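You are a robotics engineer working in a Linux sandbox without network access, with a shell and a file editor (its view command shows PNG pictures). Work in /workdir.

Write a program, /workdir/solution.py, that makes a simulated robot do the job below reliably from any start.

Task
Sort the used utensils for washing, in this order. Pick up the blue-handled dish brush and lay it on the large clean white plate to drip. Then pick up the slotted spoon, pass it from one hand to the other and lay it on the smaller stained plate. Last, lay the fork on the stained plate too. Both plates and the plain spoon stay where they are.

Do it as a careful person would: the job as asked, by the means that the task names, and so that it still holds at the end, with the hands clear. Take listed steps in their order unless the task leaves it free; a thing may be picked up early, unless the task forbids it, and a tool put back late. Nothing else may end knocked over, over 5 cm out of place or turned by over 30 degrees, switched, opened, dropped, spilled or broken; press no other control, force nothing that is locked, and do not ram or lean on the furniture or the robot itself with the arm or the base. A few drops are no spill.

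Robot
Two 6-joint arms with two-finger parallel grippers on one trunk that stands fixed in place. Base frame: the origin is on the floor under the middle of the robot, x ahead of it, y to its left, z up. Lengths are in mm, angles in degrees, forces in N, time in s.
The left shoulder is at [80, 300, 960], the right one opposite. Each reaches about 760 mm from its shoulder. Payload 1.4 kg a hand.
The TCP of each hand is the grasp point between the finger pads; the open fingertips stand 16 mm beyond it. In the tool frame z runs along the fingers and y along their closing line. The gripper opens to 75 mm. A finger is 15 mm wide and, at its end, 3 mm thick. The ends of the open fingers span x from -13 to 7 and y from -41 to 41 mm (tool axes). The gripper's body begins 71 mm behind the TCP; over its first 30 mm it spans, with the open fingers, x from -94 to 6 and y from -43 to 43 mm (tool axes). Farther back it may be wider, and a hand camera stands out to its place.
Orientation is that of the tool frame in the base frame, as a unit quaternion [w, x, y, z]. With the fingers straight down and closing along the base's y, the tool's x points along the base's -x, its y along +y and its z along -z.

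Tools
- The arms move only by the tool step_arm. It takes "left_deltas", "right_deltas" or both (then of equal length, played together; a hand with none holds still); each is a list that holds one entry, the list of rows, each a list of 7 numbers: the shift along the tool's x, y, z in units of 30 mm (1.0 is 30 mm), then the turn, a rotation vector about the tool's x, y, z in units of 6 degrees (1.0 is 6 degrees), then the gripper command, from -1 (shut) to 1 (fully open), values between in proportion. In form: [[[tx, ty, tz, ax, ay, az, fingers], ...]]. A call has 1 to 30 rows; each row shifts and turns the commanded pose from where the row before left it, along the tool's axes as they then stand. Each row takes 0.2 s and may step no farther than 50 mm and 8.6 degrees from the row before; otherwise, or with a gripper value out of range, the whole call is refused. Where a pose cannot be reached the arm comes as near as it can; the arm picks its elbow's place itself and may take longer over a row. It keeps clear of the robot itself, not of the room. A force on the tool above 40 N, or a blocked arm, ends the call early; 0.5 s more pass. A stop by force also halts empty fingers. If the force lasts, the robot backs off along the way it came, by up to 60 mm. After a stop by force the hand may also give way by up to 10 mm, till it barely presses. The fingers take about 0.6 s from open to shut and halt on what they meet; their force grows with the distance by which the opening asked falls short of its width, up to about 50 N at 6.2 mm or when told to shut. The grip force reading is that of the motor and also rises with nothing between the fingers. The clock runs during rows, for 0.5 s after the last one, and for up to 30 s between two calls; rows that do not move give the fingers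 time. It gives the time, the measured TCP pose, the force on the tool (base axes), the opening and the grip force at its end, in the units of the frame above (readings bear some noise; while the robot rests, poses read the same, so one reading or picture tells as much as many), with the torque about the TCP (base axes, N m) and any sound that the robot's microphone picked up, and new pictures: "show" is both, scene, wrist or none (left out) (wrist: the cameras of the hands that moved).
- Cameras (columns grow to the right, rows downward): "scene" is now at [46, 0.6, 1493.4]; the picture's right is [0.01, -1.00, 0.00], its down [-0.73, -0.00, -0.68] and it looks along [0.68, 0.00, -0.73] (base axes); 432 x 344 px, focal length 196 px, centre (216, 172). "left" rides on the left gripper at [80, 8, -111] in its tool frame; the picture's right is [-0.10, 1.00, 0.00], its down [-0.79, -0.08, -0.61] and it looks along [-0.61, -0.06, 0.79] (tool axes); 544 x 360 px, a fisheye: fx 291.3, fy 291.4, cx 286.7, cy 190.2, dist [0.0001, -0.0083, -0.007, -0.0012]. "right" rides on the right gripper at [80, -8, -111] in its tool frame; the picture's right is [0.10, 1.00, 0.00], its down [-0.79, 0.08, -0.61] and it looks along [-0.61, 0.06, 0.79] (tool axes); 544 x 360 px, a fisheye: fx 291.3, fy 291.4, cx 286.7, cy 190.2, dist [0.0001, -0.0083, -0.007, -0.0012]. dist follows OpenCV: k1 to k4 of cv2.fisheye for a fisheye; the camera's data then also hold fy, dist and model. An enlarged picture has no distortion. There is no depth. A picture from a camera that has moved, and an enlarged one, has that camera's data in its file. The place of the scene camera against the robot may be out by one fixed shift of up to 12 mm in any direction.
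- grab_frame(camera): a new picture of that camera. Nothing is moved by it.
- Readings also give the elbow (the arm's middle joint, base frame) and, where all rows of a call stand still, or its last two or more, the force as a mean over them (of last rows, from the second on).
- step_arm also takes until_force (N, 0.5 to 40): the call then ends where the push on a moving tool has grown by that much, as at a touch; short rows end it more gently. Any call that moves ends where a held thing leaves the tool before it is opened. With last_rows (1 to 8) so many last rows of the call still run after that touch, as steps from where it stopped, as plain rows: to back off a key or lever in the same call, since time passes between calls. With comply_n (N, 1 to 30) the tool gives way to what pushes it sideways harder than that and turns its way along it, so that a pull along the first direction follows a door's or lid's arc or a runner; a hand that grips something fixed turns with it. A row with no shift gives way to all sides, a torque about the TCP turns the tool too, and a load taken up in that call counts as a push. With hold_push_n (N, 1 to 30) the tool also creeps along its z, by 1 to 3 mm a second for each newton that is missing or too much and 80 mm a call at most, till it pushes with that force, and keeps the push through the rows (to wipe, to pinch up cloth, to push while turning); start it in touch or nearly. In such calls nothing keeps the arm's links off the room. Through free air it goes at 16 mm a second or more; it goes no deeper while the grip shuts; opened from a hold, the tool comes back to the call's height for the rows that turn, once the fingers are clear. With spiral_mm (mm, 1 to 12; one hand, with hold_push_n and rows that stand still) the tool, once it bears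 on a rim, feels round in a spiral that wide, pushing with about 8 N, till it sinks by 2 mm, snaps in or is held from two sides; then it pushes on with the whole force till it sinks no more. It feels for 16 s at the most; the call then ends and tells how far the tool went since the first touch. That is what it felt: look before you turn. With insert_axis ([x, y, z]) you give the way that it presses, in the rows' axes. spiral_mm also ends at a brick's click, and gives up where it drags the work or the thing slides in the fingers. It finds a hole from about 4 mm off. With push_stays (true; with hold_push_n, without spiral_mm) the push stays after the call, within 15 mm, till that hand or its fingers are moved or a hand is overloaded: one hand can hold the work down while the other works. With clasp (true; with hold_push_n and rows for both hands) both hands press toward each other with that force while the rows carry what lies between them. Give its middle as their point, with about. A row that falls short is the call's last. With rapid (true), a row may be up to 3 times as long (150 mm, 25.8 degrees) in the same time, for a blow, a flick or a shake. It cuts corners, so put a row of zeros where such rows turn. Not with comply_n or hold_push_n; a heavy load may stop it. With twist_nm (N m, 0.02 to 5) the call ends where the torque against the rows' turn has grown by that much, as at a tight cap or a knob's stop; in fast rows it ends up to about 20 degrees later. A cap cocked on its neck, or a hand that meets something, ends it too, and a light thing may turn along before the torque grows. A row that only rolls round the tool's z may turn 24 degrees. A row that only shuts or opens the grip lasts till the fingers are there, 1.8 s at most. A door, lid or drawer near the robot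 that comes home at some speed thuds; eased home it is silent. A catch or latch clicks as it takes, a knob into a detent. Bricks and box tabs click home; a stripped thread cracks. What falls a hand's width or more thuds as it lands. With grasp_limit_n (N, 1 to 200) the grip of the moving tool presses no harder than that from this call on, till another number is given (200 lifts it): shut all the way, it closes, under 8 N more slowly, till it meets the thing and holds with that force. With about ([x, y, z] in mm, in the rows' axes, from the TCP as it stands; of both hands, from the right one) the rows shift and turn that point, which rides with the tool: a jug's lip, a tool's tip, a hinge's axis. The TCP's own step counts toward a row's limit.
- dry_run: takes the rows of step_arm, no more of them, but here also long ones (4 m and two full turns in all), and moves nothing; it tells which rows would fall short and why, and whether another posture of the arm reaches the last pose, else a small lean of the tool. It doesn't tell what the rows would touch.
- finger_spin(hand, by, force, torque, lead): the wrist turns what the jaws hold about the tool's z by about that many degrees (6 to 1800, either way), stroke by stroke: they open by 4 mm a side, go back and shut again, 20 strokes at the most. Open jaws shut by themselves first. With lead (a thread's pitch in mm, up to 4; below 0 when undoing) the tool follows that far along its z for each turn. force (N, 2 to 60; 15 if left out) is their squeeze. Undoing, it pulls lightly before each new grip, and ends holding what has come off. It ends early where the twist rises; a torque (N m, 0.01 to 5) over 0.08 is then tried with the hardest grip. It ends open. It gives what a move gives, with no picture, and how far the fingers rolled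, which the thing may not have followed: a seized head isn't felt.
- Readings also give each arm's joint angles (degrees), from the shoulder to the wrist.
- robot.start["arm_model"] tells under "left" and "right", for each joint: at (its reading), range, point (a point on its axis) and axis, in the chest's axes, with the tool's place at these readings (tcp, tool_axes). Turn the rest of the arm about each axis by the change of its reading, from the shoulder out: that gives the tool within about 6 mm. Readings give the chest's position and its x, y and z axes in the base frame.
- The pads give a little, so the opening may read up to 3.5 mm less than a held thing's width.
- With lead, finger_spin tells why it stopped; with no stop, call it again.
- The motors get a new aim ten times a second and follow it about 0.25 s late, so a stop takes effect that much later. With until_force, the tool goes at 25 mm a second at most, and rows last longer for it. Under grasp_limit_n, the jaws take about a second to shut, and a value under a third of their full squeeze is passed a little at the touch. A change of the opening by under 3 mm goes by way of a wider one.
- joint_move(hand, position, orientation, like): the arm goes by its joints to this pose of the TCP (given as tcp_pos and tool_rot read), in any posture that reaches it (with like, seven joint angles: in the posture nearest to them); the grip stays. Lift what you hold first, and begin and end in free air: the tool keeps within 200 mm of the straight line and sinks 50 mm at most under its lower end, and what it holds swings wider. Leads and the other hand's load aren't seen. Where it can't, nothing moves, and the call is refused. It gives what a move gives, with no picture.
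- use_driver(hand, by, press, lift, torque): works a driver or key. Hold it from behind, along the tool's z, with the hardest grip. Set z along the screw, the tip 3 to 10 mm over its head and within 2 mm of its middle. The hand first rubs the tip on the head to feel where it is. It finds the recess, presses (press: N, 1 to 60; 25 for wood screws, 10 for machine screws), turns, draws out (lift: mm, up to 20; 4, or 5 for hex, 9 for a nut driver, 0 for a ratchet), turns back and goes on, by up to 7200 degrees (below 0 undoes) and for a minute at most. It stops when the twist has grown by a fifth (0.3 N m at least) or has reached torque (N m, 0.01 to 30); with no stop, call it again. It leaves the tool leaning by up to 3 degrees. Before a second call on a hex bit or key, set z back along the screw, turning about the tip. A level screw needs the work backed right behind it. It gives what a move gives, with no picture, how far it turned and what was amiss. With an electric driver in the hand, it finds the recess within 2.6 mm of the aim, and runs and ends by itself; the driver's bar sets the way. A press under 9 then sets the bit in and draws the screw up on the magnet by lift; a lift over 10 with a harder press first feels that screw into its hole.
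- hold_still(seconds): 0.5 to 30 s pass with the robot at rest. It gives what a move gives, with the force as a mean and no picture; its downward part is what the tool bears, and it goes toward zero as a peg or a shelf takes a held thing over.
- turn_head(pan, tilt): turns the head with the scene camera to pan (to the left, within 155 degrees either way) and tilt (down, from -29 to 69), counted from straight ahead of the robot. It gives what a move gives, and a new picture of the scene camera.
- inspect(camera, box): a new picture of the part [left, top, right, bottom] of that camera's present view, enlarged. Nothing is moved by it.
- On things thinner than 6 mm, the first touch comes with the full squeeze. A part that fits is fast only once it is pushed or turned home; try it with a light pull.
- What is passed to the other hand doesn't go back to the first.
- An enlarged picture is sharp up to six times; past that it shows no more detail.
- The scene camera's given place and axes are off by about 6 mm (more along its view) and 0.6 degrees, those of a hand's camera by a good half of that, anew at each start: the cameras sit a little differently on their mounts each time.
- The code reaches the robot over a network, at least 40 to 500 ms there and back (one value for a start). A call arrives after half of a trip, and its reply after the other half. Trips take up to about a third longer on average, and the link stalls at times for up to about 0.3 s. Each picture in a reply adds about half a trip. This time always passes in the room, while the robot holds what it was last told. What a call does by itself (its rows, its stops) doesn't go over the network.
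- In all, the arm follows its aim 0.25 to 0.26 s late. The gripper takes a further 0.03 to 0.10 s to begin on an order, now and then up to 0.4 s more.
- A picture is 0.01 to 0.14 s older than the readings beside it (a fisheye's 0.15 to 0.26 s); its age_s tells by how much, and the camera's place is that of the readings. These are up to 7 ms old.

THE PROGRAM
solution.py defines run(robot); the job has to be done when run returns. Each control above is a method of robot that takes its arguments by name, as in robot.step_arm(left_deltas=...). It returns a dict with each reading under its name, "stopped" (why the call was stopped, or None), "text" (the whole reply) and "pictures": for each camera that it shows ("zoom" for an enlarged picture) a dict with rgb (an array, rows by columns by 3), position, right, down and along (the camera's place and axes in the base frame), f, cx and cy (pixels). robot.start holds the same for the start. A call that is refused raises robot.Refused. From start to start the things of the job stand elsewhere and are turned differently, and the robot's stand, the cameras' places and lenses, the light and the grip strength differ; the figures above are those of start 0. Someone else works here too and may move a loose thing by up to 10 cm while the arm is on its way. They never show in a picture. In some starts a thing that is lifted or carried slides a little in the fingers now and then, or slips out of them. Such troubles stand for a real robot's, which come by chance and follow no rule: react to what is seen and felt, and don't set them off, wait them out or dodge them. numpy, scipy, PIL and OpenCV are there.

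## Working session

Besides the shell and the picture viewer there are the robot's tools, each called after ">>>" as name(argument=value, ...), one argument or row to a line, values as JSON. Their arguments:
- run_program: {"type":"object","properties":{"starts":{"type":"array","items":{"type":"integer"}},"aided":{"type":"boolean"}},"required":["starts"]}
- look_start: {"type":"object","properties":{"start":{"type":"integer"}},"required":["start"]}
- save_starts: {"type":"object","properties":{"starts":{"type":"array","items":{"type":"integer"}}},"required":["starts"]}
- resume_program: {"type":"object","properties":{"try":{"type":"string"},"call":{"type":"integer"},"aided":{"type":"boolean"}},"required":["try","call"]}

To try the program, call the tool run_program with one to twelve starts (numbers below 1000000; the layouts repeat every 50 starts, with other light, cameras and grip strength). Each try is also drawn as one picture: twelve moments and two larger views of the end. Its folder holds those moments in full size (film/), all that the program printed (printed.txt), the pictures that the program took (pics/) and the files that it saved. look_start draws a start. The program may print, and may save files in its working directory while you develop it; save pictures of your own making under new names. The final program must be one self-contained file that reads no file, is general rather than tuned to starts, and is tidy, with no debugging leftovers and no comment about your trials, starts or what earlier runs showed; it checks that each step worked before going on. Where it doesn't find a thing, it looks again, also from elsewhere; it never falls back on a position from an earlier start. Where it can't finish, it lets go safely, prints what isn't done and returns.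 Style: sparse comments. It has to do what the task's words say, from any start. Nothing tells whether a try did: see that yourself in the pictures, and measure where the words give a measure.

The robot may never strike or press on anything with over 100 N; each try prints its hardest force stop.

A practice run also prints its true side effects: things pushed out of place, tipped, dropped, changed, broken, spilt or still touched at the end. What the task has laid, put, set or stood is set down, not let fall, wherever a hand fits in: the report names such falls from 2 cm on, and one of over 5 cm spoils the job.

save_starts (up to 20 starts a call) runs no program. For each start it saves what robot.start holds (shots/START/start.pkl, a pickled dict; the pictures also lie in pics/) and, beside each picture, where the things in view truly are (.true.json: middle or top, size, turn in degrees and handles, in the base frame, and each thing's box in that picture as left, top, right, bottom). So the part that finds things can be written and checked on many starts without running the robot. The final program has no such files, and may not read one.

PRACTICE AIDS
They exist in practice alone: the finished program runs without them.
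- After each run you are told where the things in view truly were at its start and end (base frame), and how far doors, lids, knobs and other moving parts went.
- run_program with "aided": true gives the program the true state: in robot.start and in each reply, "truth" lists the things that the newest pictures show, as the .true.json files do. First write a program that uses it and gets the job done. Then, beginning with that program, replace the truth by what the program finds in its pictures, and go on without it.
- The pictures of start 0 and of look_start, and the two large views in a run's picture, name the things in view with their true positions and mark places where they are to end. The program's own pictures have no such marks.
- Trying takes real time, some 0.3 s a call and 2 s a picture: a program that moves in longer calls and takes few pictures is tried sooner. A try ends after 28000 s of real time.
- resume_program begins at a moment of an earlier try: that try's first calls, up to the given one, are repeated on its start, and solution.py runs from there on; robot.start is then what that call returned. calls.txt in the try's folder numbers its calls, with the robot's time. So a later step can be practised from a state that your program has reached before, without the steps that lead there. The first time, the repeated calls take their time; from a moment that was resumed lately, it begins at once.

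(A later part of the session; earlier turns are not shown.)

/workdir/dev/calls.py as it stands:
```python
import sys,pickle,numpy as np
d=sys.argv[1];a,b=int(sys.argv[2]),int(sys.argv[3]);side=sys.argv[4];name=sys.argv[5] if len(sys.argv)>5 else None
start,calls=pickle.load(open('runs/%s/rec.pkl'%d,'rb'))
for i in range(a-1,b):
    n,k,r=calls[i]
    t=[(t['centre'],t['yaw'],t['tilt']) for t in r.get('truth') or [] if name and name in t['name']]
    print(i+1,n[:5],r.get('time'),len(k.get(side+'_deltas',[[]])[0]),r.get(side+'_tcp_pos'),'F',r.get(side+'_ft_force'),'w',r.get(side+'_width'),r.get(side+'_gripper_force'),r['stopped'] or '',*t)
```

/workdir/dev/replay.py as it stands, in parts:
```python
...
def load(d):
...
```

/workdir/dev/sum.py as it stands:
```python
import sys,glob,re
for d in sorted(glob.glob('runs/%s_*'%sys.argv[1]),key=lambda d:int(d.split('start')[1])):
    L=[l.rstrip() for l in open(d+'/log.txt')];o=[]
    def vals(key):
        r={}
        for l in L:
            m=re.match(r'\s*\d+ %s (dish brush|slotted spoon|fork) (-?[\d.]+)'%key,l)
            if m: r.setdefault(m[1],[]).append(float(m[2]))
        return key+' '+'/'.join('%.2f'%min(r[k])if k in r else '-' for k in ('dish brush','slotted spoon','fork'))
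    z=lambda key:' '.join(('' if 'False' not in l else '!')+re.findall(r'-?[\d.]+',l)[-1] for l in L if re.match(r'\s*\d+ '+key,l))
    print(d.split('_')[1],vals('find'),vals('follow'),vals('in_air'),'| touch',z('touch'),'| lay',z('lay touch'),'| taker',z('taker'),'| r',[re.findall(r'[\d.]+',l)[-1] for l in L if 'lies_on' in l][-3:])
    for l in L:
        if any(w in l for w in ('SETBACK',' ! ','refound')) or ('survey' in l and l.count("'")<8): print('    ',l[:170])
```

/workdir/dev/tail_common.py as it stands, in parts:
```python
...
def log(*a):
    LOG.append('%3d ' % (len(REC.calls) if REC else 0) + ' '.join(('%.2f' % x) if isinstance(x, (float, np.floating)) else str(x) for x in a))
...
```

>>> run_program(
  starts=[3,5,6,7,8,9,10,11,12,13],
  aided=true,
)

```text
start 3: the program ran to its end; ended at 285 s after 199 calls; force stops 0; side effects: none; picture: runs/012_start3/film.png
truly, at the start (base frame, mm): dish brush middle [616.0, -160.0, 888.0], turned 4.0 degrees; dinner plate middle [508.0, -385.0, 880.0], turned 96.0 degrees; slotted spoon middle [648.0, -38.0, 878.0], turned -4.0 degrees; used plate middle [631.0, 148.0, 878.0], turned -81.0 degrees; fork middle [505.0, 319.0, 878.0], turned -14.0 degrees; top bench drawer unit drawer middle [668.0, 200.0, 744.0], slid to 0.0 (shut 0.0, open 475.0); left bench cupboard door middle [469.0, -233.0, 491.0], turned to 0.0 degrees (shut 0.0, open 108.0)
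truly, at the end (base frame, mm): dish brush middle [515.0, -386.0, 908.0], turned -9.0 degrees; dinner plate middle [508.0, -385.0, 880.0], turned 97.0 degrees; slotted spoon middle [642.0, 161.0, 889.0], turned 166.0 degrees; used plate middle [631.0, 148.0, 878.0], turned -81.0 degrees; fork middle [640.0, 126.0, 885.0], turned -18.0 degrees
truly, parts that move: top bench drawer unit drawer slides from 0 (shut) to 475 (open) mm: 0 at the start, 0 to 0 on the way, 0 at the end; left bench cupboard door turns from 0 (shut) to 108 (open) degrees: 0 at the start, 0 to 0 on the way, 0 at the end; second bench drawer unit drawer slides from 0 (shut) to 475 (open) mm: 0 at the start, 0 to 0 on the way, 0 at the end; red stop button slides from 0 (shut) to 4 (open) mm: -0 at the start, -0 to -0 on the way, -0 at the end; right bench cupboard door turns from 0 (shut) to 108 (open) degrees: 0 at the start, 0 to 0 on the way, 0 at the end; green wash button slides from 0 (shut) to 4 (open) mm: -0 at the start, -0 to -0 on the way, -0 at the end; third bench drawer unit drawer slides from 0 (shut) to 475 (open) mm: 0 at the start, 0 to 0 on the way, 0 at the end; belt switch turns from 0 (shut) to 50 (open) degrees: 0 at the start, 0 to 0 on the way, 0 at the end
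fork: stopped in row 9 (left hand): the held thing left the tool; the commanded pose is now the measured one

start 5: the program ran to its end; ended at 255 s after 185 calls; force stops 0; side effects: none; picture: runs/012_start5/film.png
truly, at the start (base frame, mm): dish brush middle [623.0, -130.0, 888.0], turned 0.0 degrees; dinner plate middle [540.0, -392.0, 880.0], turned -31.0 degrees; slotted spoon middle [643.0, -40.0, 878.0], turned 0.0 degrees; used plate middle [551.0, 153.0, 878.0], turned 165.0 degrees; fork middle [549.0, 472.0, 878.0], turned -36.0 degrees; top bench drawer unit drawer middle [568.0, 200.0, 744.0], slid to 0.0 (shut 0.0, open 475.0)
truly, at the end (base frame, mm): dish brush middle [540.0, -389.0, 908.0], turned -10.0 degrees; dinner plate middle [540.0, -392.0, 880.0], turned -31.0 degrees; slotted spoon middle [557.0, 169.0, 890.0], turned 165.0 degrees; used plate middle [551.0, 153.0, 878.0], turned 165.0 degrees; fork middle [554.0, 128.0, 886.0], turned -11.0 degrees
truly, parts that move: top bench drawer unit drawer slides from 0 (shut) to 475 (open) mm: 0 at the start, 0 to 0 on the way, 0 at the end; second bench drawer unit drawer slides from 0 (shut) to 475 (open) mm: 0 at the start, 0 to 0 on the way, 0 at the end; red stop button slides from 0 (shut) to 4 (open) mm: -0 at the start, -0 to -0 on the way, -0 at the end; green wash button slides from 0 (shut) to 4 (open) mm: -0 at the start, -0 to -0 on the way, -0 at the end; belt switch turns from 0 (shut) to 50 (open) degrees: 0 at the start, 0 to 0 on the way, 0 at the end; third bench drawer unit drawer slides from 0 (shut) to 475 (open) mm: 0 at the start, 0 to 0 on the way, 0 at the end; main switch turns from 0 (shut) to 90 (open) degrees: 0 at the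 start, 0 to 0 on the way, 0 at the end

start 6: the program ran to its end; ended at 403 s after 210 calls; force stops 0; side effects: none; picture: runs/012_start6/film.png
truly, at the start (base frame, mm): dish brush middle [632.0, -130.0, 888.0], turned 0.0 degrees; dinner plate middle [519.0, -359.0, 880.0], turned -152.0 degrees; slotted spoon middle [652.0, -40.0, 878.0], turned 0.0 degrees; used plate middle [543.0, 171.0, 878.0], turned -63.0 degrees; fork middle [512.0, 411.0, 878.0], turned 131.0 degrees; top bench drawer unit drawer middle [568.0, 200.0, 744.0], slid to 0.0 (shut 0.0, open 475.0)
truly, at the end (base frame, mm): dish brush middle [523.0, -358.0, 908.0], turned -5.0 degrees; dinner plate middle [519.0, -359.0, 880.0], turned -152.0 degrees; slotted spoon middle [553.0, 187.0, 889.0], turned 165.0 degrees; used plate middle [543.0, 171.0, 878.0], turned -63.0 degrees; fork middle [540.0, 145.0, 888.0], turned 170.0 degrees
truly, parts that move: top bench drawer unit drawer slides from 0 (shut) to 475 (open) mm: 0 at the start, 0 to 0 on the way, 0 at the end; second bench drawer unit drawer slides from 0 (shut) to 475 (open) mm: 0 at the start, 0 to 0 on the way, 0 at the end; red stop button slides from 0 (shut) to 4 (open) mm: -0 at the start, -0 to -0 on the way, -0 at the end; green wash button slides from 0 (shut) to 4 (open) mm: -0 at the start, -0 to -0 on the way, -0 at the end; belt switch turns from 0 (shut) to 50 (open) degrees: 0 at the start, 0 to 0 on the way, 0 at the end; third bench drawer unit drawer slides from 0 (shut) to 475 (open) mm: 0 at the start, 0 to 0 on the way, 0 at the end; main switch turns from 0 (shut) to 90 (open) degrees: 0 at the start, 0 to 0 on the way, 0 at the end
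fork: the fork is no longer where it was

start 7: the program ran to its end; ended at 286 s after 169 calls; force stops 0; side effects: none; picture: runs/012_start7/film.png
truly, at the start (base frame, mm): dish brush middle [484.0, -131.0, 888.0], turned -176.0 degrees; dinner plate middle [500.0, -379.0, 880.0], turned 13.0 degrees; slotted spoon middle [483.0, -58.0, 878.0], turned 1.0 degrees; used plate middle [523.0, 118.0, 878.0], turned -10.0 degrees; fork middle [409.0, 454.0, 878.0], turned 94.0 degrees; top bench drawer unit drawer middle [568.0, 200.0, 744.0], slid to 0.0 (shut 0.0, open 475.0)
truly, at the end (base frame, mm): dish brush middle [497.0, -379.0, 908.0], turned 170.0 degrees; dinner plate middle [500.0, -379.0, 880.0], turned 13.0 degrees; slotted spoon middle [524.0, 136.0, 890.0], turned 159.0 degrees; used plate middle [523.0, 118.0, 878.0], turned -10.0 degrees; fork middle [520.0, 93.0, 887.0], turned -21.0 degrees
truly, parts that move: top bench drawer unit drawer slides from 0 (shut) to 475 (open) mm: 0 at the start, 0 to 0 on the way, 0 at the end; second bench drawer unit drawer slides from 0 (shut) to 475 (open) mm: 0 at the start, 0 to 0 on the way, 0 at the end; red stop button slides from 0 (shut) to 4 (open) mm: -0 at the start, -0 to -0 on the way, -0 at the end; green wash button slides from 0 (shut) to 4 (open) mm: -0 at the start, -0 to -0 on the way, -0 at the end; belt switch turns from 0 (shut) to 50 (open) degrees: 0 at the start, 0 to 0 on the way, 0 at the end; left bench cupboard door turns from 0 (shut) to 108 (open) degrees: 0 at the start, 0 to 0 on the way, 0 at the end; third bench drawer unit drawer slides from 0 (shut) to 475 (open) mm: 0 at the start, 0 to 0 on the way, 0 at the end

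start 8: the program ran to its end; ended at 269 s after 190 calls; force stops 0; side effects: none; picture: runs/012_start8/film.png
truly, at the start (base frame, mm): dish brush middle [584.0, -167.0, 888.0], turned 171.0 degrees; dinner plate middle [609.0, -429.0, 880.0], turned 141.0 degrees; slotted spoon middle [606.0, -57.0, 878.0], turned 166.0 degrees; used plate middle [538.0, 131.0, 878.0], turned 93.0 degrees; fork middle [496.0, 327.0, 878.0], turned -61.0 degrees; left bench cupboard door middle [469.0, -333.0, 491.0], turned to 0.0 degrees (shut 0.0, open 108.0); top bench drawer unit drawer middle [668.0, 100.0, 744.0], slid to 0.0 (shut 0.0, open 475.0)
truly, at the end (base frame, mm): dish brush middle [617.0, -431.0, 908.0], turned 168.0 degrees; dinner plate middle [609.0, -429.0, 880.0], turned 141.0 degrees; slotted spoon middle [551.0, 114.0, 890.0], turned -26.0 degrees; used plate middle [539.0, 130.0, 878.0], turned 93.0 degrees; fork middle [555.0, 157.0, 887.0], turned -19.0 degrees
truly, parts that move: left bench cupboard door turns from 0 (shut) to 108 (open) degrees: 0 at the start, 0 to 0 on the way, 0 at the end; top bench drawer unit drawer slides from 0 (shut) to 475 (open) mm: 0 at the start, 0 to 0 on the way, 0 at the end; second bench drawer unit drawer slides from 0 (shut) to 475 (open) mm: 0 at the start, 0 to 0 on the way, 0 at the end; third bench drawer unit drawer slides from 0 (shut) to 475 (open) mm: 0 at the start, 0 to 0 on the way, 0 at the end
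slotted spoon: the slotted spoon is no longer where it was

start 9: the program ran to its end; ended at 263 s after 175 calls; force stops 0; side effects: none; picture: runs/012_start9/film.png
truly, at the start (base frame, mm): dish brush middle [623.0, -130.0, 888.0], turned 0.0 degrees; dinner plate middle [520.0, -378.0, 880.0], turned -147.0 degrees; slotted spoon middle [643.0, -40.0, 878.0], turned 0.0 degrees; used plate middle [559.0, 131.0, 878.0], turned -2.0 degrees; fork middle [483.0, 388.0, 878.0], turned -104.0 degrees; top bench drawer unit drawer middle [568.0, 200.0, 744.0], slid to 0.0 (shut 0.0, open 475.0)
truly, at the end (base frame, mm): dish brush middle [531.0, -381.0, 908.0], turned -10.0 degrees; dinner plate middle [520.0, -378.0, 880.0], turned -147.0 degrees; slotted spoon middle [568.0, 114.0, 889.0], turned 158.0 degrees; used plate middle [565.0, 131.0, 878.0], turned -3.0 degrees; fork middle [572.0, 154.0, 887.0], turned 155.0 degrees
truly, parts that move: top bench drawer unit drawer slides from 0 (shut) to 475 (open) mm: 0 at the start, 0 to 0 on the way, 0 at the end; second bench drawer unit drawer slides from 0 (shut) to 475 (open) mm: 0 at the start, 0 to 0 on the way, 0 at the end; red stop button slides from 0 (shut) to 4 (open) mm: -0 at the start, -0 to -0 on the way, -0 at the end; green wash button slides from 0 (shut) to 4 (open) mm: -0 at the start, -0 to -0 on the way, -0 at the end; belt switch turns from 0 (shut) to 50 (open) degrees: 0 at the start, 0 to 0 on the way, 0 at the end; third bench drawer unit drawer slides from 0 (shut) to 475 (open) mm: 0 at the start, 0 to 0 on the way, 0 at the end; main switch turns from 0 (shut) to 90 (open) degrees: 0 at the start, 0 to 0 on the way, 0 at the end

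start 10: the program ran to its end; ended at 303 s after 212 calls; force stops 0; side effects: none; picture: runs/012_start10/film.png
truly, at the start (base frame, mm): dish brush middle [466.0, -152.0, 888.0], turned -6.0 degrees; dinner plate middle [430.0, -381.0, 880.0], turned -72.0 degrees; slotted spoon middle [419.0, -40.0, 878.0], turned 0.0 degrees; used plate middle [429.0, 124.0, 878.0], turned -72.0 degrees; fork middle [499.0, 412.0, 878.0], turned 179.0 degrees; top bench drawer unit drawer middle [568.0, 200.0, 744.0], slid to 0.0 (shut 0.0, open 475.0)
truly, at the end (base frame, mm): dish brush middle [434.0, -383.0, 908.0], turned -10.0 degrees; dinner plate middle [430.0, -381.0, 880.0], turned -72.0 degrees; slotted spoon middle [436.0, 140.0, 890.0], turned 157.0 degrees; used plate middle [429.0, 124.0, 878.0], turned -72.0 degrees; fork middle [428.0, 102.0, 888.0], turned 162.0 degrees
truly, parts that move: top bench drawer unit drawer slides from 0 (shut) to 475 (open) mm: 0 at the start, 0 to 0 on the way, 0 at the end; second bench drawer unit drawer slides from 0 (shut) to 475 (open) mm: 0 at the start, 0 to 0 on the way, 0 at the end; left bench cupboard door turns from 0 (shut) to 108 (open) degrees: 0 at the start, 0 to 0 on the way, 0 at the end; right bench cupboard door turns from 0 (shut) to 108 (open) degrees: 0 at the start, 0 to 0 on the way, 0 at the end; third bench drawer unit drawer slides from 0 (shut) to 475 (open) mm: 0 at the start, 0 to 0 on the way, 0 at the end; belt switch turns from 0 (shut) to 50 (open) degrees: 0 at the start, 0 to 0 on the way, 0 at the end; main switch turns from 0 (shut) to 90 (open) degrees: 0 at the start, 0 to 0 on the way, 0 at the end; green wash button slides from 0 (shut) to 4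 (open) mm: -0 at the start, -0 to -0 on the way, -0 at the end
slotted spoon: stopped in row 8 (right hand): the held thing left the tool; the commanded pose is now the measured one
fork: stopped in row 10 (left hand): the held thing left the tool; the commanded pose is now the measured one

start 11: the program ran to its end; ended at 236 s after 179 calls; force stops 0; side effects: none; picture: runs/012_start11/film.png
truly, at the start (base frame, mm): dish brush middle [432.0, -186.0, 888.0], turned -4.0 degrees; dinner plate middle [456.0, -409.0, 880.0], turned -175.0 degrees; slotted spoon middle [384.0, -48.0, 878.0], turned 15.0 degrees; used plate middle [491.0, 154.0, 878.0], turned 170.0 degrees; fork middle [438.0, 383.0, 878.0], turned -7.0 degrees; top bench drawer unit drawer middle [568.0, 150.0, 744.0], slid to 0.0 (shut 0.0, open 475.0)
truly, at the end (base frame, mm): dish brush middle [458.0, -408.0, 908.0], turned -14.0 degrees; dinner plate middle [456.0, -409.0, 880.0], turned -175.0 degrees; slotted spoon middle [479.0, 142.0, 890.0], turned 162.0 degrees; used plate middle [491.0, 154.0, 878.0], turned 170.0 degrees; fork middle [504.0, 177.0, 887.0], turned -20.0 degrees
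truly, parts that move: top bench drawer unit drawer slides from 0 (shut) to 475 (open) mm: 0 at the start, 0 to 0 on the way, 0 at the end; second bench drawer unit drawer slides from 0 (shut) to 475 (open) mm: 0 at the start, 0 to 0 on the way, 0 at the end; belt switch turns from 0 (shut) to 50 (open) degrees: 0 at the start, 0 to 0 on the way, 0 at the end; red stop button slides from 0 (shut) to 4 (open) mm: -0 at the start, -0 to -0 on the way, -0 at the end; green wash button slides from 0 (shut) to 4 (open) mm: -0 at the start, -0 to -0 on the way, -0 at the end; left bench cupboard door turns from 0 (shut) to 108 (open) degrees: 0 at the start, 0 to 0 on the way, 0 at the end; right bench cupboard door turns from 0 (shut) to 108 (open) degrees: 0 at the start, 0 to 0 on the way, 0 at the end; third bench drawer unit drawer slides from 0 (shut) to 475 (open) mm: 0 at the start, 0 to 0 on the way, 0 at the end
dish brush: the dish brush is no longer where it was

start 12: the program ran to its end; ended at 271 s after 186 calls; force stops 0; side effects: none; picture: runs/012_start12/film.png
truly, at the start (base frame, mm): dish brush middle [572.0, -116.0, 888.0], turned -176.0 degrees; dinner plate middle [560.0, -353.0, 880.0], turned 21.0 degrees; slotted spoon middle [557.0, -40.0, 878.0], turned 0.0 degrees; used plate middle [552.0, 147.0, 878.0], turned 144.0 degrees; fork middle [475.0, 354.0, 878.0], turned 3.0 degrees; top bench drawer unit drawer middle [668.0, 200.0, 744.0], slid to 0.0 (shut 0.0, open 475.0); left bench cupboard door middle [469.0, -233.0, 491.0], turned to 0.0 degrees (shut 0.0, open 108.0)
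truly, at the end (base frame, mm): dish brush middle [558.0, -354.0, 908.0], turned 175.0 degrees; dinner plate middle [560.0, -353.0, 880.0], turned 21.0 degrees; slotted spoon middle [556.0, 130.0, 889.0], turned 160.0 degrees; used plate middle [552.0, 147.0, 878.0], turned 144.0 degrees; fork middle [561.0, 170.0, 887.0], turned -21.0 degrees
truly, parts that move: top bench drawer unit drawer slides from 0 (shut) to 475 (open) mm: 0 at the start, 0 to 0 on the way, 0 at the end; left bench cupboard door turns from 0 (shut) to 108 (open) degrees: 0 at the start, 0 to 0 on the way, 0 at the end; second bench drawer unit drawer slides from 0 (shut) to 475 (open) mm: 0 at the start, 0 to 0 on the way, 0 at the end; third bench drawer unit drawer slides from 0 (shut) to 475 (open) mm: 0 at the start, 0 to 0 on the way, 0 at the end
fork: the fork is no longer where it was

start 13: the program ran to its end; ended at 233 s after 177 calls; force stops 0; side effects: none; picture: runs/012_start13/film.png
truly, at the start (base frame, mm): dish brush middle [637.0, -161.0, 888.0], turned -156.0 degrees; dinner plate middle [493.0, -402.0, 880.0], turned 99.0 degrees; slotted spoon middle [526.0, 3.0, 878.0], turned -3.0 degrees; used plate middle [478.0, 173.0, 878.0], turned 75.0 degrees; fork middle [512.0, 394.0, 878.0], turned -59.0 degrees; top bench drawer unit drawer middle [618.0, 150.0, 744.0], slid to 0.0 (shut 0.0, open 475.0); left bench cupboard door middle [419.0, -283.0, 491.0], turned to 0.0 degrees (shut 0.0, open 108.0); second bench drawer unit drawer middle [618.0, 150.0, 609.0], slid to 0.0 (shut 0.0, open 475.0)
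truly, at the end (base frame, mm): dish brush middle [499.0, -405.0, 908.0], turned 169.0 degrees; dinner plate middle [493.0, -402.0, 880.0], turned 99.0 degrees; slotted spoon middle [479.0, 159.0, 889.0], turned 158.0 degrees; used plate middle [478.0, 173.0, 878.0], turned 75.0 degrees; fork middle [491.0, 202.0, 888.0], turned -21.0 degrees
truly, parts that move: top bench drawer unit drawer slides from 0 (shut) to 475 (open) mm: 0 at the start, 0 to 0 on the way, 0 at the end; left bench cupboard door turns from 0 (shut) to 108 (open) degrees: 0 at the start, 0 to 0 on the way, 0 at the end; second bench drawer unit drawer slides from 0 (shut) to 475 (open) mm: 0 at the start, 0 to 0 on the way, 0 at the end; third bench drawer unit drawer slides from 0 (shut) to 475 (open) mm: 0 at the start, 0 to 0 on the way, 0 at the end
```

```bash
cd /workdir; python3 dev/sum.py 012
```

```text
start3 find 0.77/0.60/0.73 follow 0.74/0.62/0.56 in_air 0.79/0.56/0.58 | touch 0.6 2.2 1.9 | lay -0.5 -6.1 3.9 | taker 0. | r ['10.5', '15.', '23.3']
     146   ! stopped in row 9 (left hand): the held thing left the tool; the commanded pose is now the measured one
     146 SETBACK fork: stopped in row 9 (left hand): the held thing left the tool; the commanded pose is now the measured one
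start5 find 0.79/0.65/0.68 follow 0.61/0.61/0.70 in_air 0.76/0.59/0.62 | touch 1.7 0. | lay -4.8 -4.2 -2.2 | taker 0.6 | r ['5.5', '17.3', '26.5']
start6 find 0.79/0.65/0.76 follow 0.59/0.63/0.73 in_air 0.70/0.62/0.60 | touch 1.4 -0.2 | lay -3.6 -4.2 -0.3 | taker -0.3 | r ['7.2', '17.3', '26.']
     153 SETBACK fork: the fork is no longer where it was
start7 find 0.75/0.60/0.76 follow 0.82/0.67/0.70 in_air 0.62/0.58/0.63 | touch -0.9 -0.4 | lay -0.8 -1.8 0.1 | taker 0.2 | r ['7.8', '20.', '26.2']
start8 find 0.70/0.70/0.76 follow 0.79/0.54/0.59 in_air 0.50/0.62/0.63 | touch 0.5 -2.7 | lay -2.7 1.8 1.4 | taker -1.7 | r ['4.3', '22.9', '28.5']
      80 SETBACK slotted spoon: the slotted spoon is no longer where it was
     169 plate refound stained plate [ 0.6 -0.4]
start9 find 0.80/0.63/0.68 follow 0.67/0.68/0.69 in_air 0.77/0.63/0.79 | touch 0.6 -1. | lay 1.5 -4.5 -0.7 | taker -2.3 | r ['13.9', '16.2', '22.5']
     130   ! left hand out of reach, approached as far as the arm can: row 1 (row 1: the arm can't take that pose from this posture; short by 0.0 mm and 3.0 degrees)
     168 plate refound stained plate [5.9 0.3]
start10 find 0.78/0.62/0.74 follow 0.80/0.69/0.70 in_air 0.79/0.59/0.58 | touch 1.4 0.9 0.6 2.2 | lay -1.1 -1.9 -2.7 | taker 0.6 | r ['7.4', '17.8', '22.7']
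      85   ! stopped in row 8 (right hand): the held thing left the tool; the commanded pose is now the measured one
      85 SETBACK slotted spoon: stopped in row 8 (right hand): the held thing left the tool; the commanded pose is now the measured one
     161   ! stopped in row 10 (left hand): the held thing left the tool; the commanded pose is now the measured one
     161 SETBACK fork: stopped in row 10 (left hand): the held thing left the tool; the commanded pose is now the measured one
start11 find 0.81/0.70/0.75 follow 0.77/0.60/0.70 in_air 0.72/0.58/0.70 | touch -1.6 0.8 -0.1 | lay -0.8 -2.9 -3.6 | taker 0.7 | r ['6.7', '20.2', '24.1']
      48 SETBACK dish brush: the dish brush is no longer where it was
start12 find 0.73/0.63/0.76 follow 0.79/0.68/0.55 in_air 0.62/0.54/0.72 | touch 0.3 -1.1 | lay -0.9 -5.2 -4.1 | taker 0. | r ['5.6', '15.7', '23.2']
     127   ! left hand out of reach, approached as far as the arm can: row 1 (row 1: the arm can't take that pose from this posture; short by 0.0 mm and 3.0 degrees)
     137 SETBACK fork: the fork is no longer where it was
start13 find 0.64/0.63/0.76 follow 0.62/0.68/0.70 in_air 0.58/0.65/0.71 | touch 0.1 -5.7 | lay 0.6 -3.2 -2.4 | taker -0.2 | r ['2.9', '13.7', '29.6']
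      25 survey {'right'} {'left', 'right'} 877.43
```

```bash
cd /workdir; cat > dev/build.sh <<'EOF'
cd /workdir
if [ -n "$1" ]; then cat src/[a-z]_*.py dev/tail_common.py dev/$1.py > solution.py
else cat src/[a-z]_*.py | grep -v '^ *log(' > solution.py; fi
python3 -c "import ast;ast.parse(open('solution.py').read())"
EOF
sh dev/build.sh; cp solution.py dev/clean_v1.py; wc -l solution.py
sed -n '/taker/,/lies_on slot/p' runs/012_start9/log.txt | cut -c1-110 | grep -v hold; python3 dev/calls.py 012_start9 122 133 left "used plate" | cut -c1-130; python3 - <<'EOF'
import pickle
for n,k in ((9,130),(12,127)):
    s,c=pickle.load(open('runs/012_start%d/rec.pkl'%n,'rb'));r=c[k-1][2];print(r['left_joint angles'],[[round(x,2) for x in row] for row in c[k-1][1]['left_deltas'][0][:2]],r['text'][r['text'].index('left hand out'):][:330])
EOF
```

```text
1298 solution.py
107 taker off [-0.4  0.7 -2.3]
113 in_air slotted spoon 0.79 [-1.   1.2 -0.3  0.1  0.3  0.8]
113 laying 3.21 [538.8 119.4 883. ] 160.00
117 in_air slotted spoon 0.63 [-3.  -1.6 -1.1  2.2  1.1 -0.4]
129 lay touch True [10.2 -3.3 -4.5]
130   ! left hand out of reach, approached as far as the arm can: row 1 (row 1: the arm can't take that pose f
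135 find slotted spoon 0.63 0.00
135 lies_on slotted spoon [106.7  84.1  16. ]
122 step_ 188.8 2 [530.3, 120.4, 900.4] F [-0.2, 0.7, 0.6] w 10.5 59.4  ([559.0, 131.0, 878.0], -2.0, 0)
123 step_ 189.9 2 [530.5, 120.1, 898.8] F [1.1, 0.0, 1.5] w 10.5 58.8  ([559.0, 131.0, 878.0], -2.0, 0)
124 step_ 191.0 2 [531.5, 119.8, 897.9] F [-0.4, 0.5, 2.4] w 10.5 59.0  ([559.0, 131.0, 878.0], -2.0, 0)
125 step_ 192.1 2 [533.3, 119.1, 896.4] F [0.5, 0.6, 3.5] w 10.5 58.9  ([559.0, 131.0, 878.0], -2.0, 0)
126 step_ 193.2 2 [535.1, 118.4, 895.8] F [-0.7, 0.1, 2.8] w 10.5 59.2  ([559.0, 131.0, 878.0], -2.0, 0)
127 step_ 194.3 2 [536.0, 117.9, 895.4] F [0.9, 1.4, 2.9] w 10.5 58.8  ([559.0, 131.0, 878.0], -2.0, 0)
128 step_ 195.5 2 [537.9, 117.2, 895.0] F [-0.4, 0.8, 3.2] w 10.5 59.1  ([559.0, 131.0, 878.0], -2.0, 0)
129 step_ 196.6 2 [539.7, 116.4, 894.9] F [-0.6, 0.8, 4.3] w 10.5 59.3  ([559.0, 131.0, 878.0], -2.0, 0)
130 step_ 198.2 5 [540.8, 116.8, 896.3] F [1.3, -0.4, 0.2] w 24.5 0.1  ([559.0, 131.0, 878.0], -2.0, 0)
131 step_ 200.1 6 [530.3, 120.2, 934.6] F [0.1, 0.5, -2.3] w 24.5 0.1  ([559.0, 131.0, 878.0], -2.0, 0)
132 step_ 201.6 4 [530.9, 119.9, 943.8] F [1.1, 0.5, -2.1] w 24.5 0.0  ([559.0, 131.0, 878.0], -2.0, 0)
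133 step_ 206.9 23 [169.5, 554.1, 1037.5] F [0.7, 0.4, -1.4] w 24.5 0.0  ([559.0, 131.0, 878.0], -2.0, 0)
[22.0, 24.1, 0.0, 110.6, -9.3, 93.1, -1.2] [[0.0, 0.0, 0.0, -0.0, -0.0, -0.0, -0.35], [0.0, 0.0, 0.0, -0.0, -0.0, -0.0, -0.35]] left hand out of reach, approached as far as the arm can: row 1 (row 1: the arm can't take that pose from this posture; short by 0.0 mm and 3.0 degrees)
right_tcp_pos: [178.3, -552.8, 1060.9]
right_tool_rot: [0.109, 0.531, 0.838, -0.067]
right_ft_force: [1.6, -2.4, 0.4]
right_mean force: [1.11, -1.86, 1.08]
right_ft_torque: [-0.
[20.1, 22.3, 0.0, 113.6, -10.4, 92.2, -2.9] [[0.0, -0.0, -0.0, -0.0, 0.0, -0.0, -0.37], [0.0, -0.0, -0.0, -0.0, 0.0, -0.0, -0.37]] left hand out of reach, approached as far as the arm can: row 1 (row 1: the arm can't take that pose from this posture; short by 0.0 mm and 3.0 degrees)
right_tcp_pos: [178.4, -550.9, 1060.9]
right_tool_rot: [0.107, 0.532, 0.837, -0.066]
right_ft_force: [0.8, -3.0, 1.9]
right_mean force: [1.34, -2.16, 2.0]
right_ft_torque: [0.03
```

```bash
cd /workdir; python3 dev/calls.py 012_start3 144 146 left fork| cut -c1-190;python3 dev/calls.py 012_start10 83 85 right spoon| cut -c1-190;python3 dev/calls.py 012_start10 159 161 left fork| cut -c1-190; grep -h "hold left" runs/012_*/log.txt | awk '$5>7.7 && $5<8.1{printf "%s ",$4}' | cut -c1-300; ls runs/012_start13/pics | grep zoom.png | head -9 | tr '\n' ' '
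```

```text
144 step_ 204.1 2 [485.8, 324.4, 882.7] F [-0.7, 1.1, 6.8] w 34.1 0.0  ([505.0, 319.0, 878.0], -14.0, 0)
145 step_ 205.9 5 [487.3, 325.3, 882.7] F [-3.5, 0.3, 5.1] w 7.2 52.6  ([506.0, 321.0, 878.0], -14.0, 2)
146 step_ 208.7 9 [486.5, 325.8, 932.1] F [0.5, 0.0, -0.5] w 0.0 38.1 stopped in row 9 (left hand): the held thing left the tool; the commanded pose is now the measured one ([494.0, 324.0, 8
83 step_ 102.2 2 [373.0, -37.8, 889.1] F [-1.8, 1.3, 6.3] w 41.4 0.3  ([419.0, -40.0, 878.0], 0.0, 0)
84 step_ 104.0 5 [373.7, -39.4, 888.9] F [-1.0, -1.0, 5.4] w 15.2 56.8  ([420.0, -40.0, 878.0], 1.0, 0)
85 step_ 106.3 8 [371.9, -42.0, 928.4] F [0.6, 0.7, 0.1] w 0.0 44.0 stopped in row 8 (right hand): the held thing left the tool; the commanded pose is now the measured one ([414.0, -45.0, 87
159 step_ 225.6 2 [529.1, 419.5, 890.4] F [5.8, 2.5, 7.9] w 33.5 0.1  ([499.0, 412.0, 878.0], 179.0, 0)
160 step_ 227.4 5 [530.2, 420.4, 890.5] F [1.2, 1.6, 5.7] w 8.6 56.9  ([509.0, 415.0, 878.0], 180.0, 1)
161 step_ 230.3 10 [529.6, 420.4, 945.0] F [1.0, 0.3, 0.1] w 0.1 38.9 stopped in row 10 (left hand): the held thing left the tool; the commanded pose is now the measured one ([516.0, 414.0, 
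8.60 7.40 7.40 7.40 8.50 8.50 8.50 9.80 7.50 7.50 7.50 8.50 8.60 8.60 7.20 7.40 7.50 7.50 8.50 8.50 8.50 8.50 8.50 8.50 8.50 10.00 8.70 8.70 8.70 8.20 8.20 8.20 9.20 9.20 9.20 9.20 
006_zoom.png 007_zoom.png 008_zoom.png 009_zoom.png 012_zoom.png 014_zoom.png 017_zoom.png 022_zoom.png 027_zoom.png 
```

```bash
cd /workdir; ls; ls runs | tail -30; wc -l src/*.py solution.py; cat src/f_task.py
```

```text
dev
pics
runs
shots
solution.py
src
start0
007_start1
007_start3
008_start0
008_start1
008_start2
008_start3
008_start4
008_start5
008_start6
008_start7
009_start0
009_start1
010_start1
010_start2
010_start3
010_start4
011_start11
011_start15
011_start4
011_start7
012_start10
012_start11
012_start12
012_start13
012_start3
012_start5
012_start6
012_start7
012_start8
012_start9
   215 src/a_geom.py
   317 src/b_vision.py
   193 src/c_robot.py
   187 src/d_world.py
   145 src/e_plan.py
   255 src/f_task.py
  1298 solution.py
  2610 total


# ---------------------------------------------------------------- the job

TRIES = 8
SURVEY = ((0, 20, 135), (45, 25, 110), (-40, 20, 110), (80, 35, 130))
STEPS = {BRUSH: "laying the dish brush on the large plate",
         SPOON: "passing the slotted spoon and laying it on the stained plate",
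         FORK: "laying the fork on the stained plate"}


def drawn_back(hand, back, up):
    """The hand's pose raised, and drawn back toward its camera's side."""
    behind = np.cross(hand[:3, 1], [0, 0, -1.0])
    return shift(*(back * behind / norm(behind) + [0, 0, up])) @ hand


class Job:
    def __init__(self, robot):
        self.body = Body(robot)
        self.world = World(self.body)
        self.planner = Planner(self.world)
        self.calibration = self.body.calibration
        self.passed = False
        self.laid = set()

    def prepare(self):
        self.body.park(*SIDES)
        for pan in (0, 15, -15, None):
            if pan is None:
                raise Setback("the plates are not to be seen")
            self.body.turn_head(pan, HEAD_TILT)
            try:
                for plate in PLATES:
                    self.world.find_plate(plate)
                break
            except Setback as setback:
                print(setback)
        self.survey()
        self.body.park(*SIDES)

    def survey(self):
        """Calibrates each arm by looking at the plate before it from several sides."""
        body, plates = self.body, {"left": STAINED_PLATE, "right": CLEAN_PLATE}
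        mounted, oriented = set(), set()
        for yaw, lean, height in SURVEY:
            goals = {}
            for side, plate in plates.items():
                centre = np.array([[*self.calibration.centre(plate), self.calibration.counter + 20]])
                x, y, leans = grid(np.arange(-200, 101, 10), np.arange(-150, 151, 10),
                                   np.arange(0, 36, 5)).T
                hands = (shift(*centre[0]) @ shift(x, y, height - 20)
                         @ pointing(yaw * SIGN[side], leans))
                uv = project(body.lens[side], apply(inverse(hands @ MOUNT[side]), centre))[:, 0]
                unfit = (body.margin(side, hands) < 4) | (hands[:, 1, 3] * SIGN[side] > -130)
                cost = norm(uv - [286, 105]) + abs(leans - lean) + 1e3 * unfit
                goals[side] = hands[cost.argmin()]
            body.move(**goals)
            for side in SIDES:
                if side not in mounted and self.world.see_fingers(side):
                    mounted.add(side)
                if self.world.orient(side, 15 if side in oriented else 45):
                    oriented.add(side)
                else:
                    self.world.follow_plate(plates[side])
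        log("survey", mounted, oriented, self.calibration.counter)

    def check_hold(self, side, grip):
        log("hold", side, self.body.width(side), grip.width)
        if not 1.5 < self.body.width(side) < grip.width + 14:
            raise Setback(f"the {side} hand does not hold the {grip.thing.name}")

    def carry(self, side, grip):
        self.body.load[side] = apply(inverse(grip.hand), grip.thing.hull)

    def pick(self, thing, side):
        body, planner = self.body, self.planner

        def target():
            return planner.taking(thing, way[None])[0][0]

        way = planner.choose(thing, side)
        body.opening[side] = planner.taking(thing, way[None])[1][0]
        body.move(**{side: body.raised(side, drawn_back(target(), 30, 0), 55)})
        self.world.orient(side)
        self.world.follow(thing, side, 100, 30)
        body.move(12, True, **{side: drawn_back(target(), 0, 16)})
        self.world.follow(thing, side, 40, 10)
        hand = target()
        body.settle(side, hand, axes=(1, 1, 0))
        tip = apply(hand, FINGERTIP[None])[0]
        if tip[2] - self.world.ground(tip[:2]) > 3:
            body.move(6, True, **{side: hand})
            body.settle(side, hand, 3)
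        else:
            touched = body.lower(side, body.hand(side)[2, 3] - hand[2, 3], 11, 5.5)
            log("touch", touched, (body.hand(side) - hand)[:3, 3])
            if body.hand(side)[2, 3] > hand[2, 3] + 9:
                raise Setback(f"the fingers were held up over the {thing.name}")
            if touched and self.world.ground(tip[:2]) == self.calibration.counter:
                self.calibration.feel_counter(side, body.reading(side), body.width(side))
        grip = planner.grip_of(thing, way)
        body.fingers(side, 0)
        self.check_hold(side, grip)
        self.carry(side, grip)
        body.rise(side, CARRY[thing], 10)
        self.check_hold(side, grip)
        return grip

    def review(self, side, grip):
        """Looks how the thing sits in the hand now; gives that grip and how far it has shifted."""
        thing, hand = grip.thing, self.body.hand(side)
        self.check_hold(side, grip)
        expected = hand @ inverse(grip.hand)
        view = self.body.close_up("scene", apply(expected, thing.hull), 0.2)
        value, pose = self.world.in_air(thing, expected, [view], grip.point[0],
                                        np.array([12, 4, 3, 3, 10, 2]))
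        if value < FOUND:
            return grip, 0.0
        held = apply(inverse(pose) @ expected, grip.point)[0]
        grip = Grip(thing, held[0], inverse(pose) @ hand)
        self.carry(side, grip)
        return grip, norm(apply(pose - expected, thing.hull)).max()

    def hand_over(self, grip):
        body, roll = self.body, rolling(self.world.poses[SPOON])
        for _ in range(3):
            cost, spoon, taker = self.planner.passing(grip, roll)
            log("passing", cost, spoon[:3, 3], heading(spoon))
            body.move(20, right=spoon @ grip.hand)
            self.world.orient("right")
            body.settle("right", spoon @ grip.hand, 4)
            grip, shifted = self.review("right", grip)
            if shifted < 12:
                break
        spoon = body.hand("right") @ inverse(grip.hand)
        body.opening["left"] = taker.width + 34
        body.move(left=body.raised("left", drawn_back(spoon @ taker.hand, 80, 0), 55))
        self.world.orient("left")
        for back, up in ((25, 35), (0, 16)):
            body.move(15, True, left=drawn_back(spoon @ taker.hand, back, up))
            value, seen = self.world.in_air(SPOON, spoon, [body.frame("left")], taker.point[0],
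                                            np.array([5, 5, 4, 2, 3, 2]))
            if value > FOUND:
                spoon = seen
        self.check_hold("right", grip)
        body.move(6, True, left=spoon @ taker.hand)
        body.settle("left", spoon @ taker.hand)
        log('taker off', (body.hand('left') - spoon @ taker.hand)[:3, 3])
        body.fingers("left", 0)
        self.check_hold("left", taker)
        self.carry("left", taker)
        self.release("right", 26)
        self.passed = True
        self.withdraw("right")
        self.check_hold("left", taker)
        return self.review("left", taker)[0]

    def lay(self, grip, side):
        body, thing = self.body, grip.thing
        roll = rolling(self.world.poses[thing])
        for _ in range(4):
            cost, hand, pose = self.planner.laying(grip, roll, side)
            log("laying", cost, pose[:3, 3], heading(pose))
            if cost > TOO_DEAR:
                raise Setback(f"the {TARGET[thing].name} is out of reach")
            lowest = apply(pose, thing.hull)[:, 2].min()
            body.move(20, **{side: body.raised(side, hand, self.calibration.counter + CARRY[thing] - lowest)})
            moved = self.world.follow_plate(TARGET[thing])
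            self.world.orient(side)
            grip, shifted = self.review(side, grip)
            if not moved and shifted < 15:
                break
        _, hand, pose = self.planner.laying(grip, roll, side, heading(pose))
        body.move(8, True, **{side: shift(z=12) @ hand})
        body.settle(side, hand, 3, axes=(1, 1, 0))
        self.check_hold(side, grip)
        touched = body.lower(side, body.hand(side)[2, 3] - hand[2, 3], 8, 3.5)
        log("lay touch", touched, (body.hand(side) - hand)[:3, 3])
        self.release(side, 14)
        self.world.poses[thing] = pose
        self.laid.add(thing)
        body.park(side)

    def release(self, side, by):
        self.body.fingers(side, min(self.body.width(side) + by, 75))
        self.body.load[side] = np.zeros((0, 3))

    def withdraw(self, side):
        hand = self.body.hand(side)
        for back, up in ((0, 25), (70, 55)):
            self.body.move(15, True, **{side: self.body.raised(side, drawn_back(hand, back, 0), up)})
        self.body.park(side)

    def let_go(self):
        """Sets down whatever a hand still holds, and takes both hands out of the way."""
        body = self.body
        for side in SIDES:
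            if body.opening[side] == 0 and body.width(side) > 1.5 and len(body.load[side]):
                points = apply(body.hand(side), np.vstack([body.load[side], FINGERTIP]))
                body.lower(side, (points[:, 2] - self.world.ground(points[:, :2])).min(), 8, 3.5)
            if body.opening[side] == 0:
                self.release(side, 20)
            if body.command[side][2, 3] < self.calibration.counter + 150:
                self.withdraw(side)

    def sort(self, thing):
        """Brings the thing to its plate, starting over after each setback; true once it is there."""
        plate, upset = TARGET[thing], False
        for _ in range(TRIES):
            try:
                if upset:
                    self.let_go()
                    self.world.poses.pop(thing, None)
                self.world.follow_plate(plate)
                self.world.find(thing, thing.rolls if upset else (0,))
                upset = False
                if thing in self.laid and self.world.lies_on(thing, plate):
                    return True
                self.laid.discard(thing)
                side = "left" if thing is FORK or (thing is SPOON and self.passed) else "right"
                grip = self.pick(thing, side)
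                if thing is SPOON and side == "right":
                    side, grip = "left", self.hand_over(grip)
                self.lay(grip, side)
            except Setback as setback:
                print(f"{thing.name}: {setback}")
                log(f"SETBACK {thing.name}: {setback}")
                upset = True
        return False

    def work(self):
        """Does the steps in order, then checks them all again; gives those not done."""
        self.prepare()
        for thing in STEPS:
            with suppress(Setback):
                self.world.find(thing)
        for _ in range(2):
            for thing in STEPS:
                if not self.sort(thing):
                    self.laid.discard(thing)
                    return


def run(robot):
    job = Job(robot)
    try:
        job.work()
    except (Setback, robot.Refused) as trouble:
        print(trouble)
    with suppress(Setback, robot.Refused):
        job.let_go()
    for thing, step in STEPS.items():
        if thing not in job.laid:
            print("Not done:", step)
```

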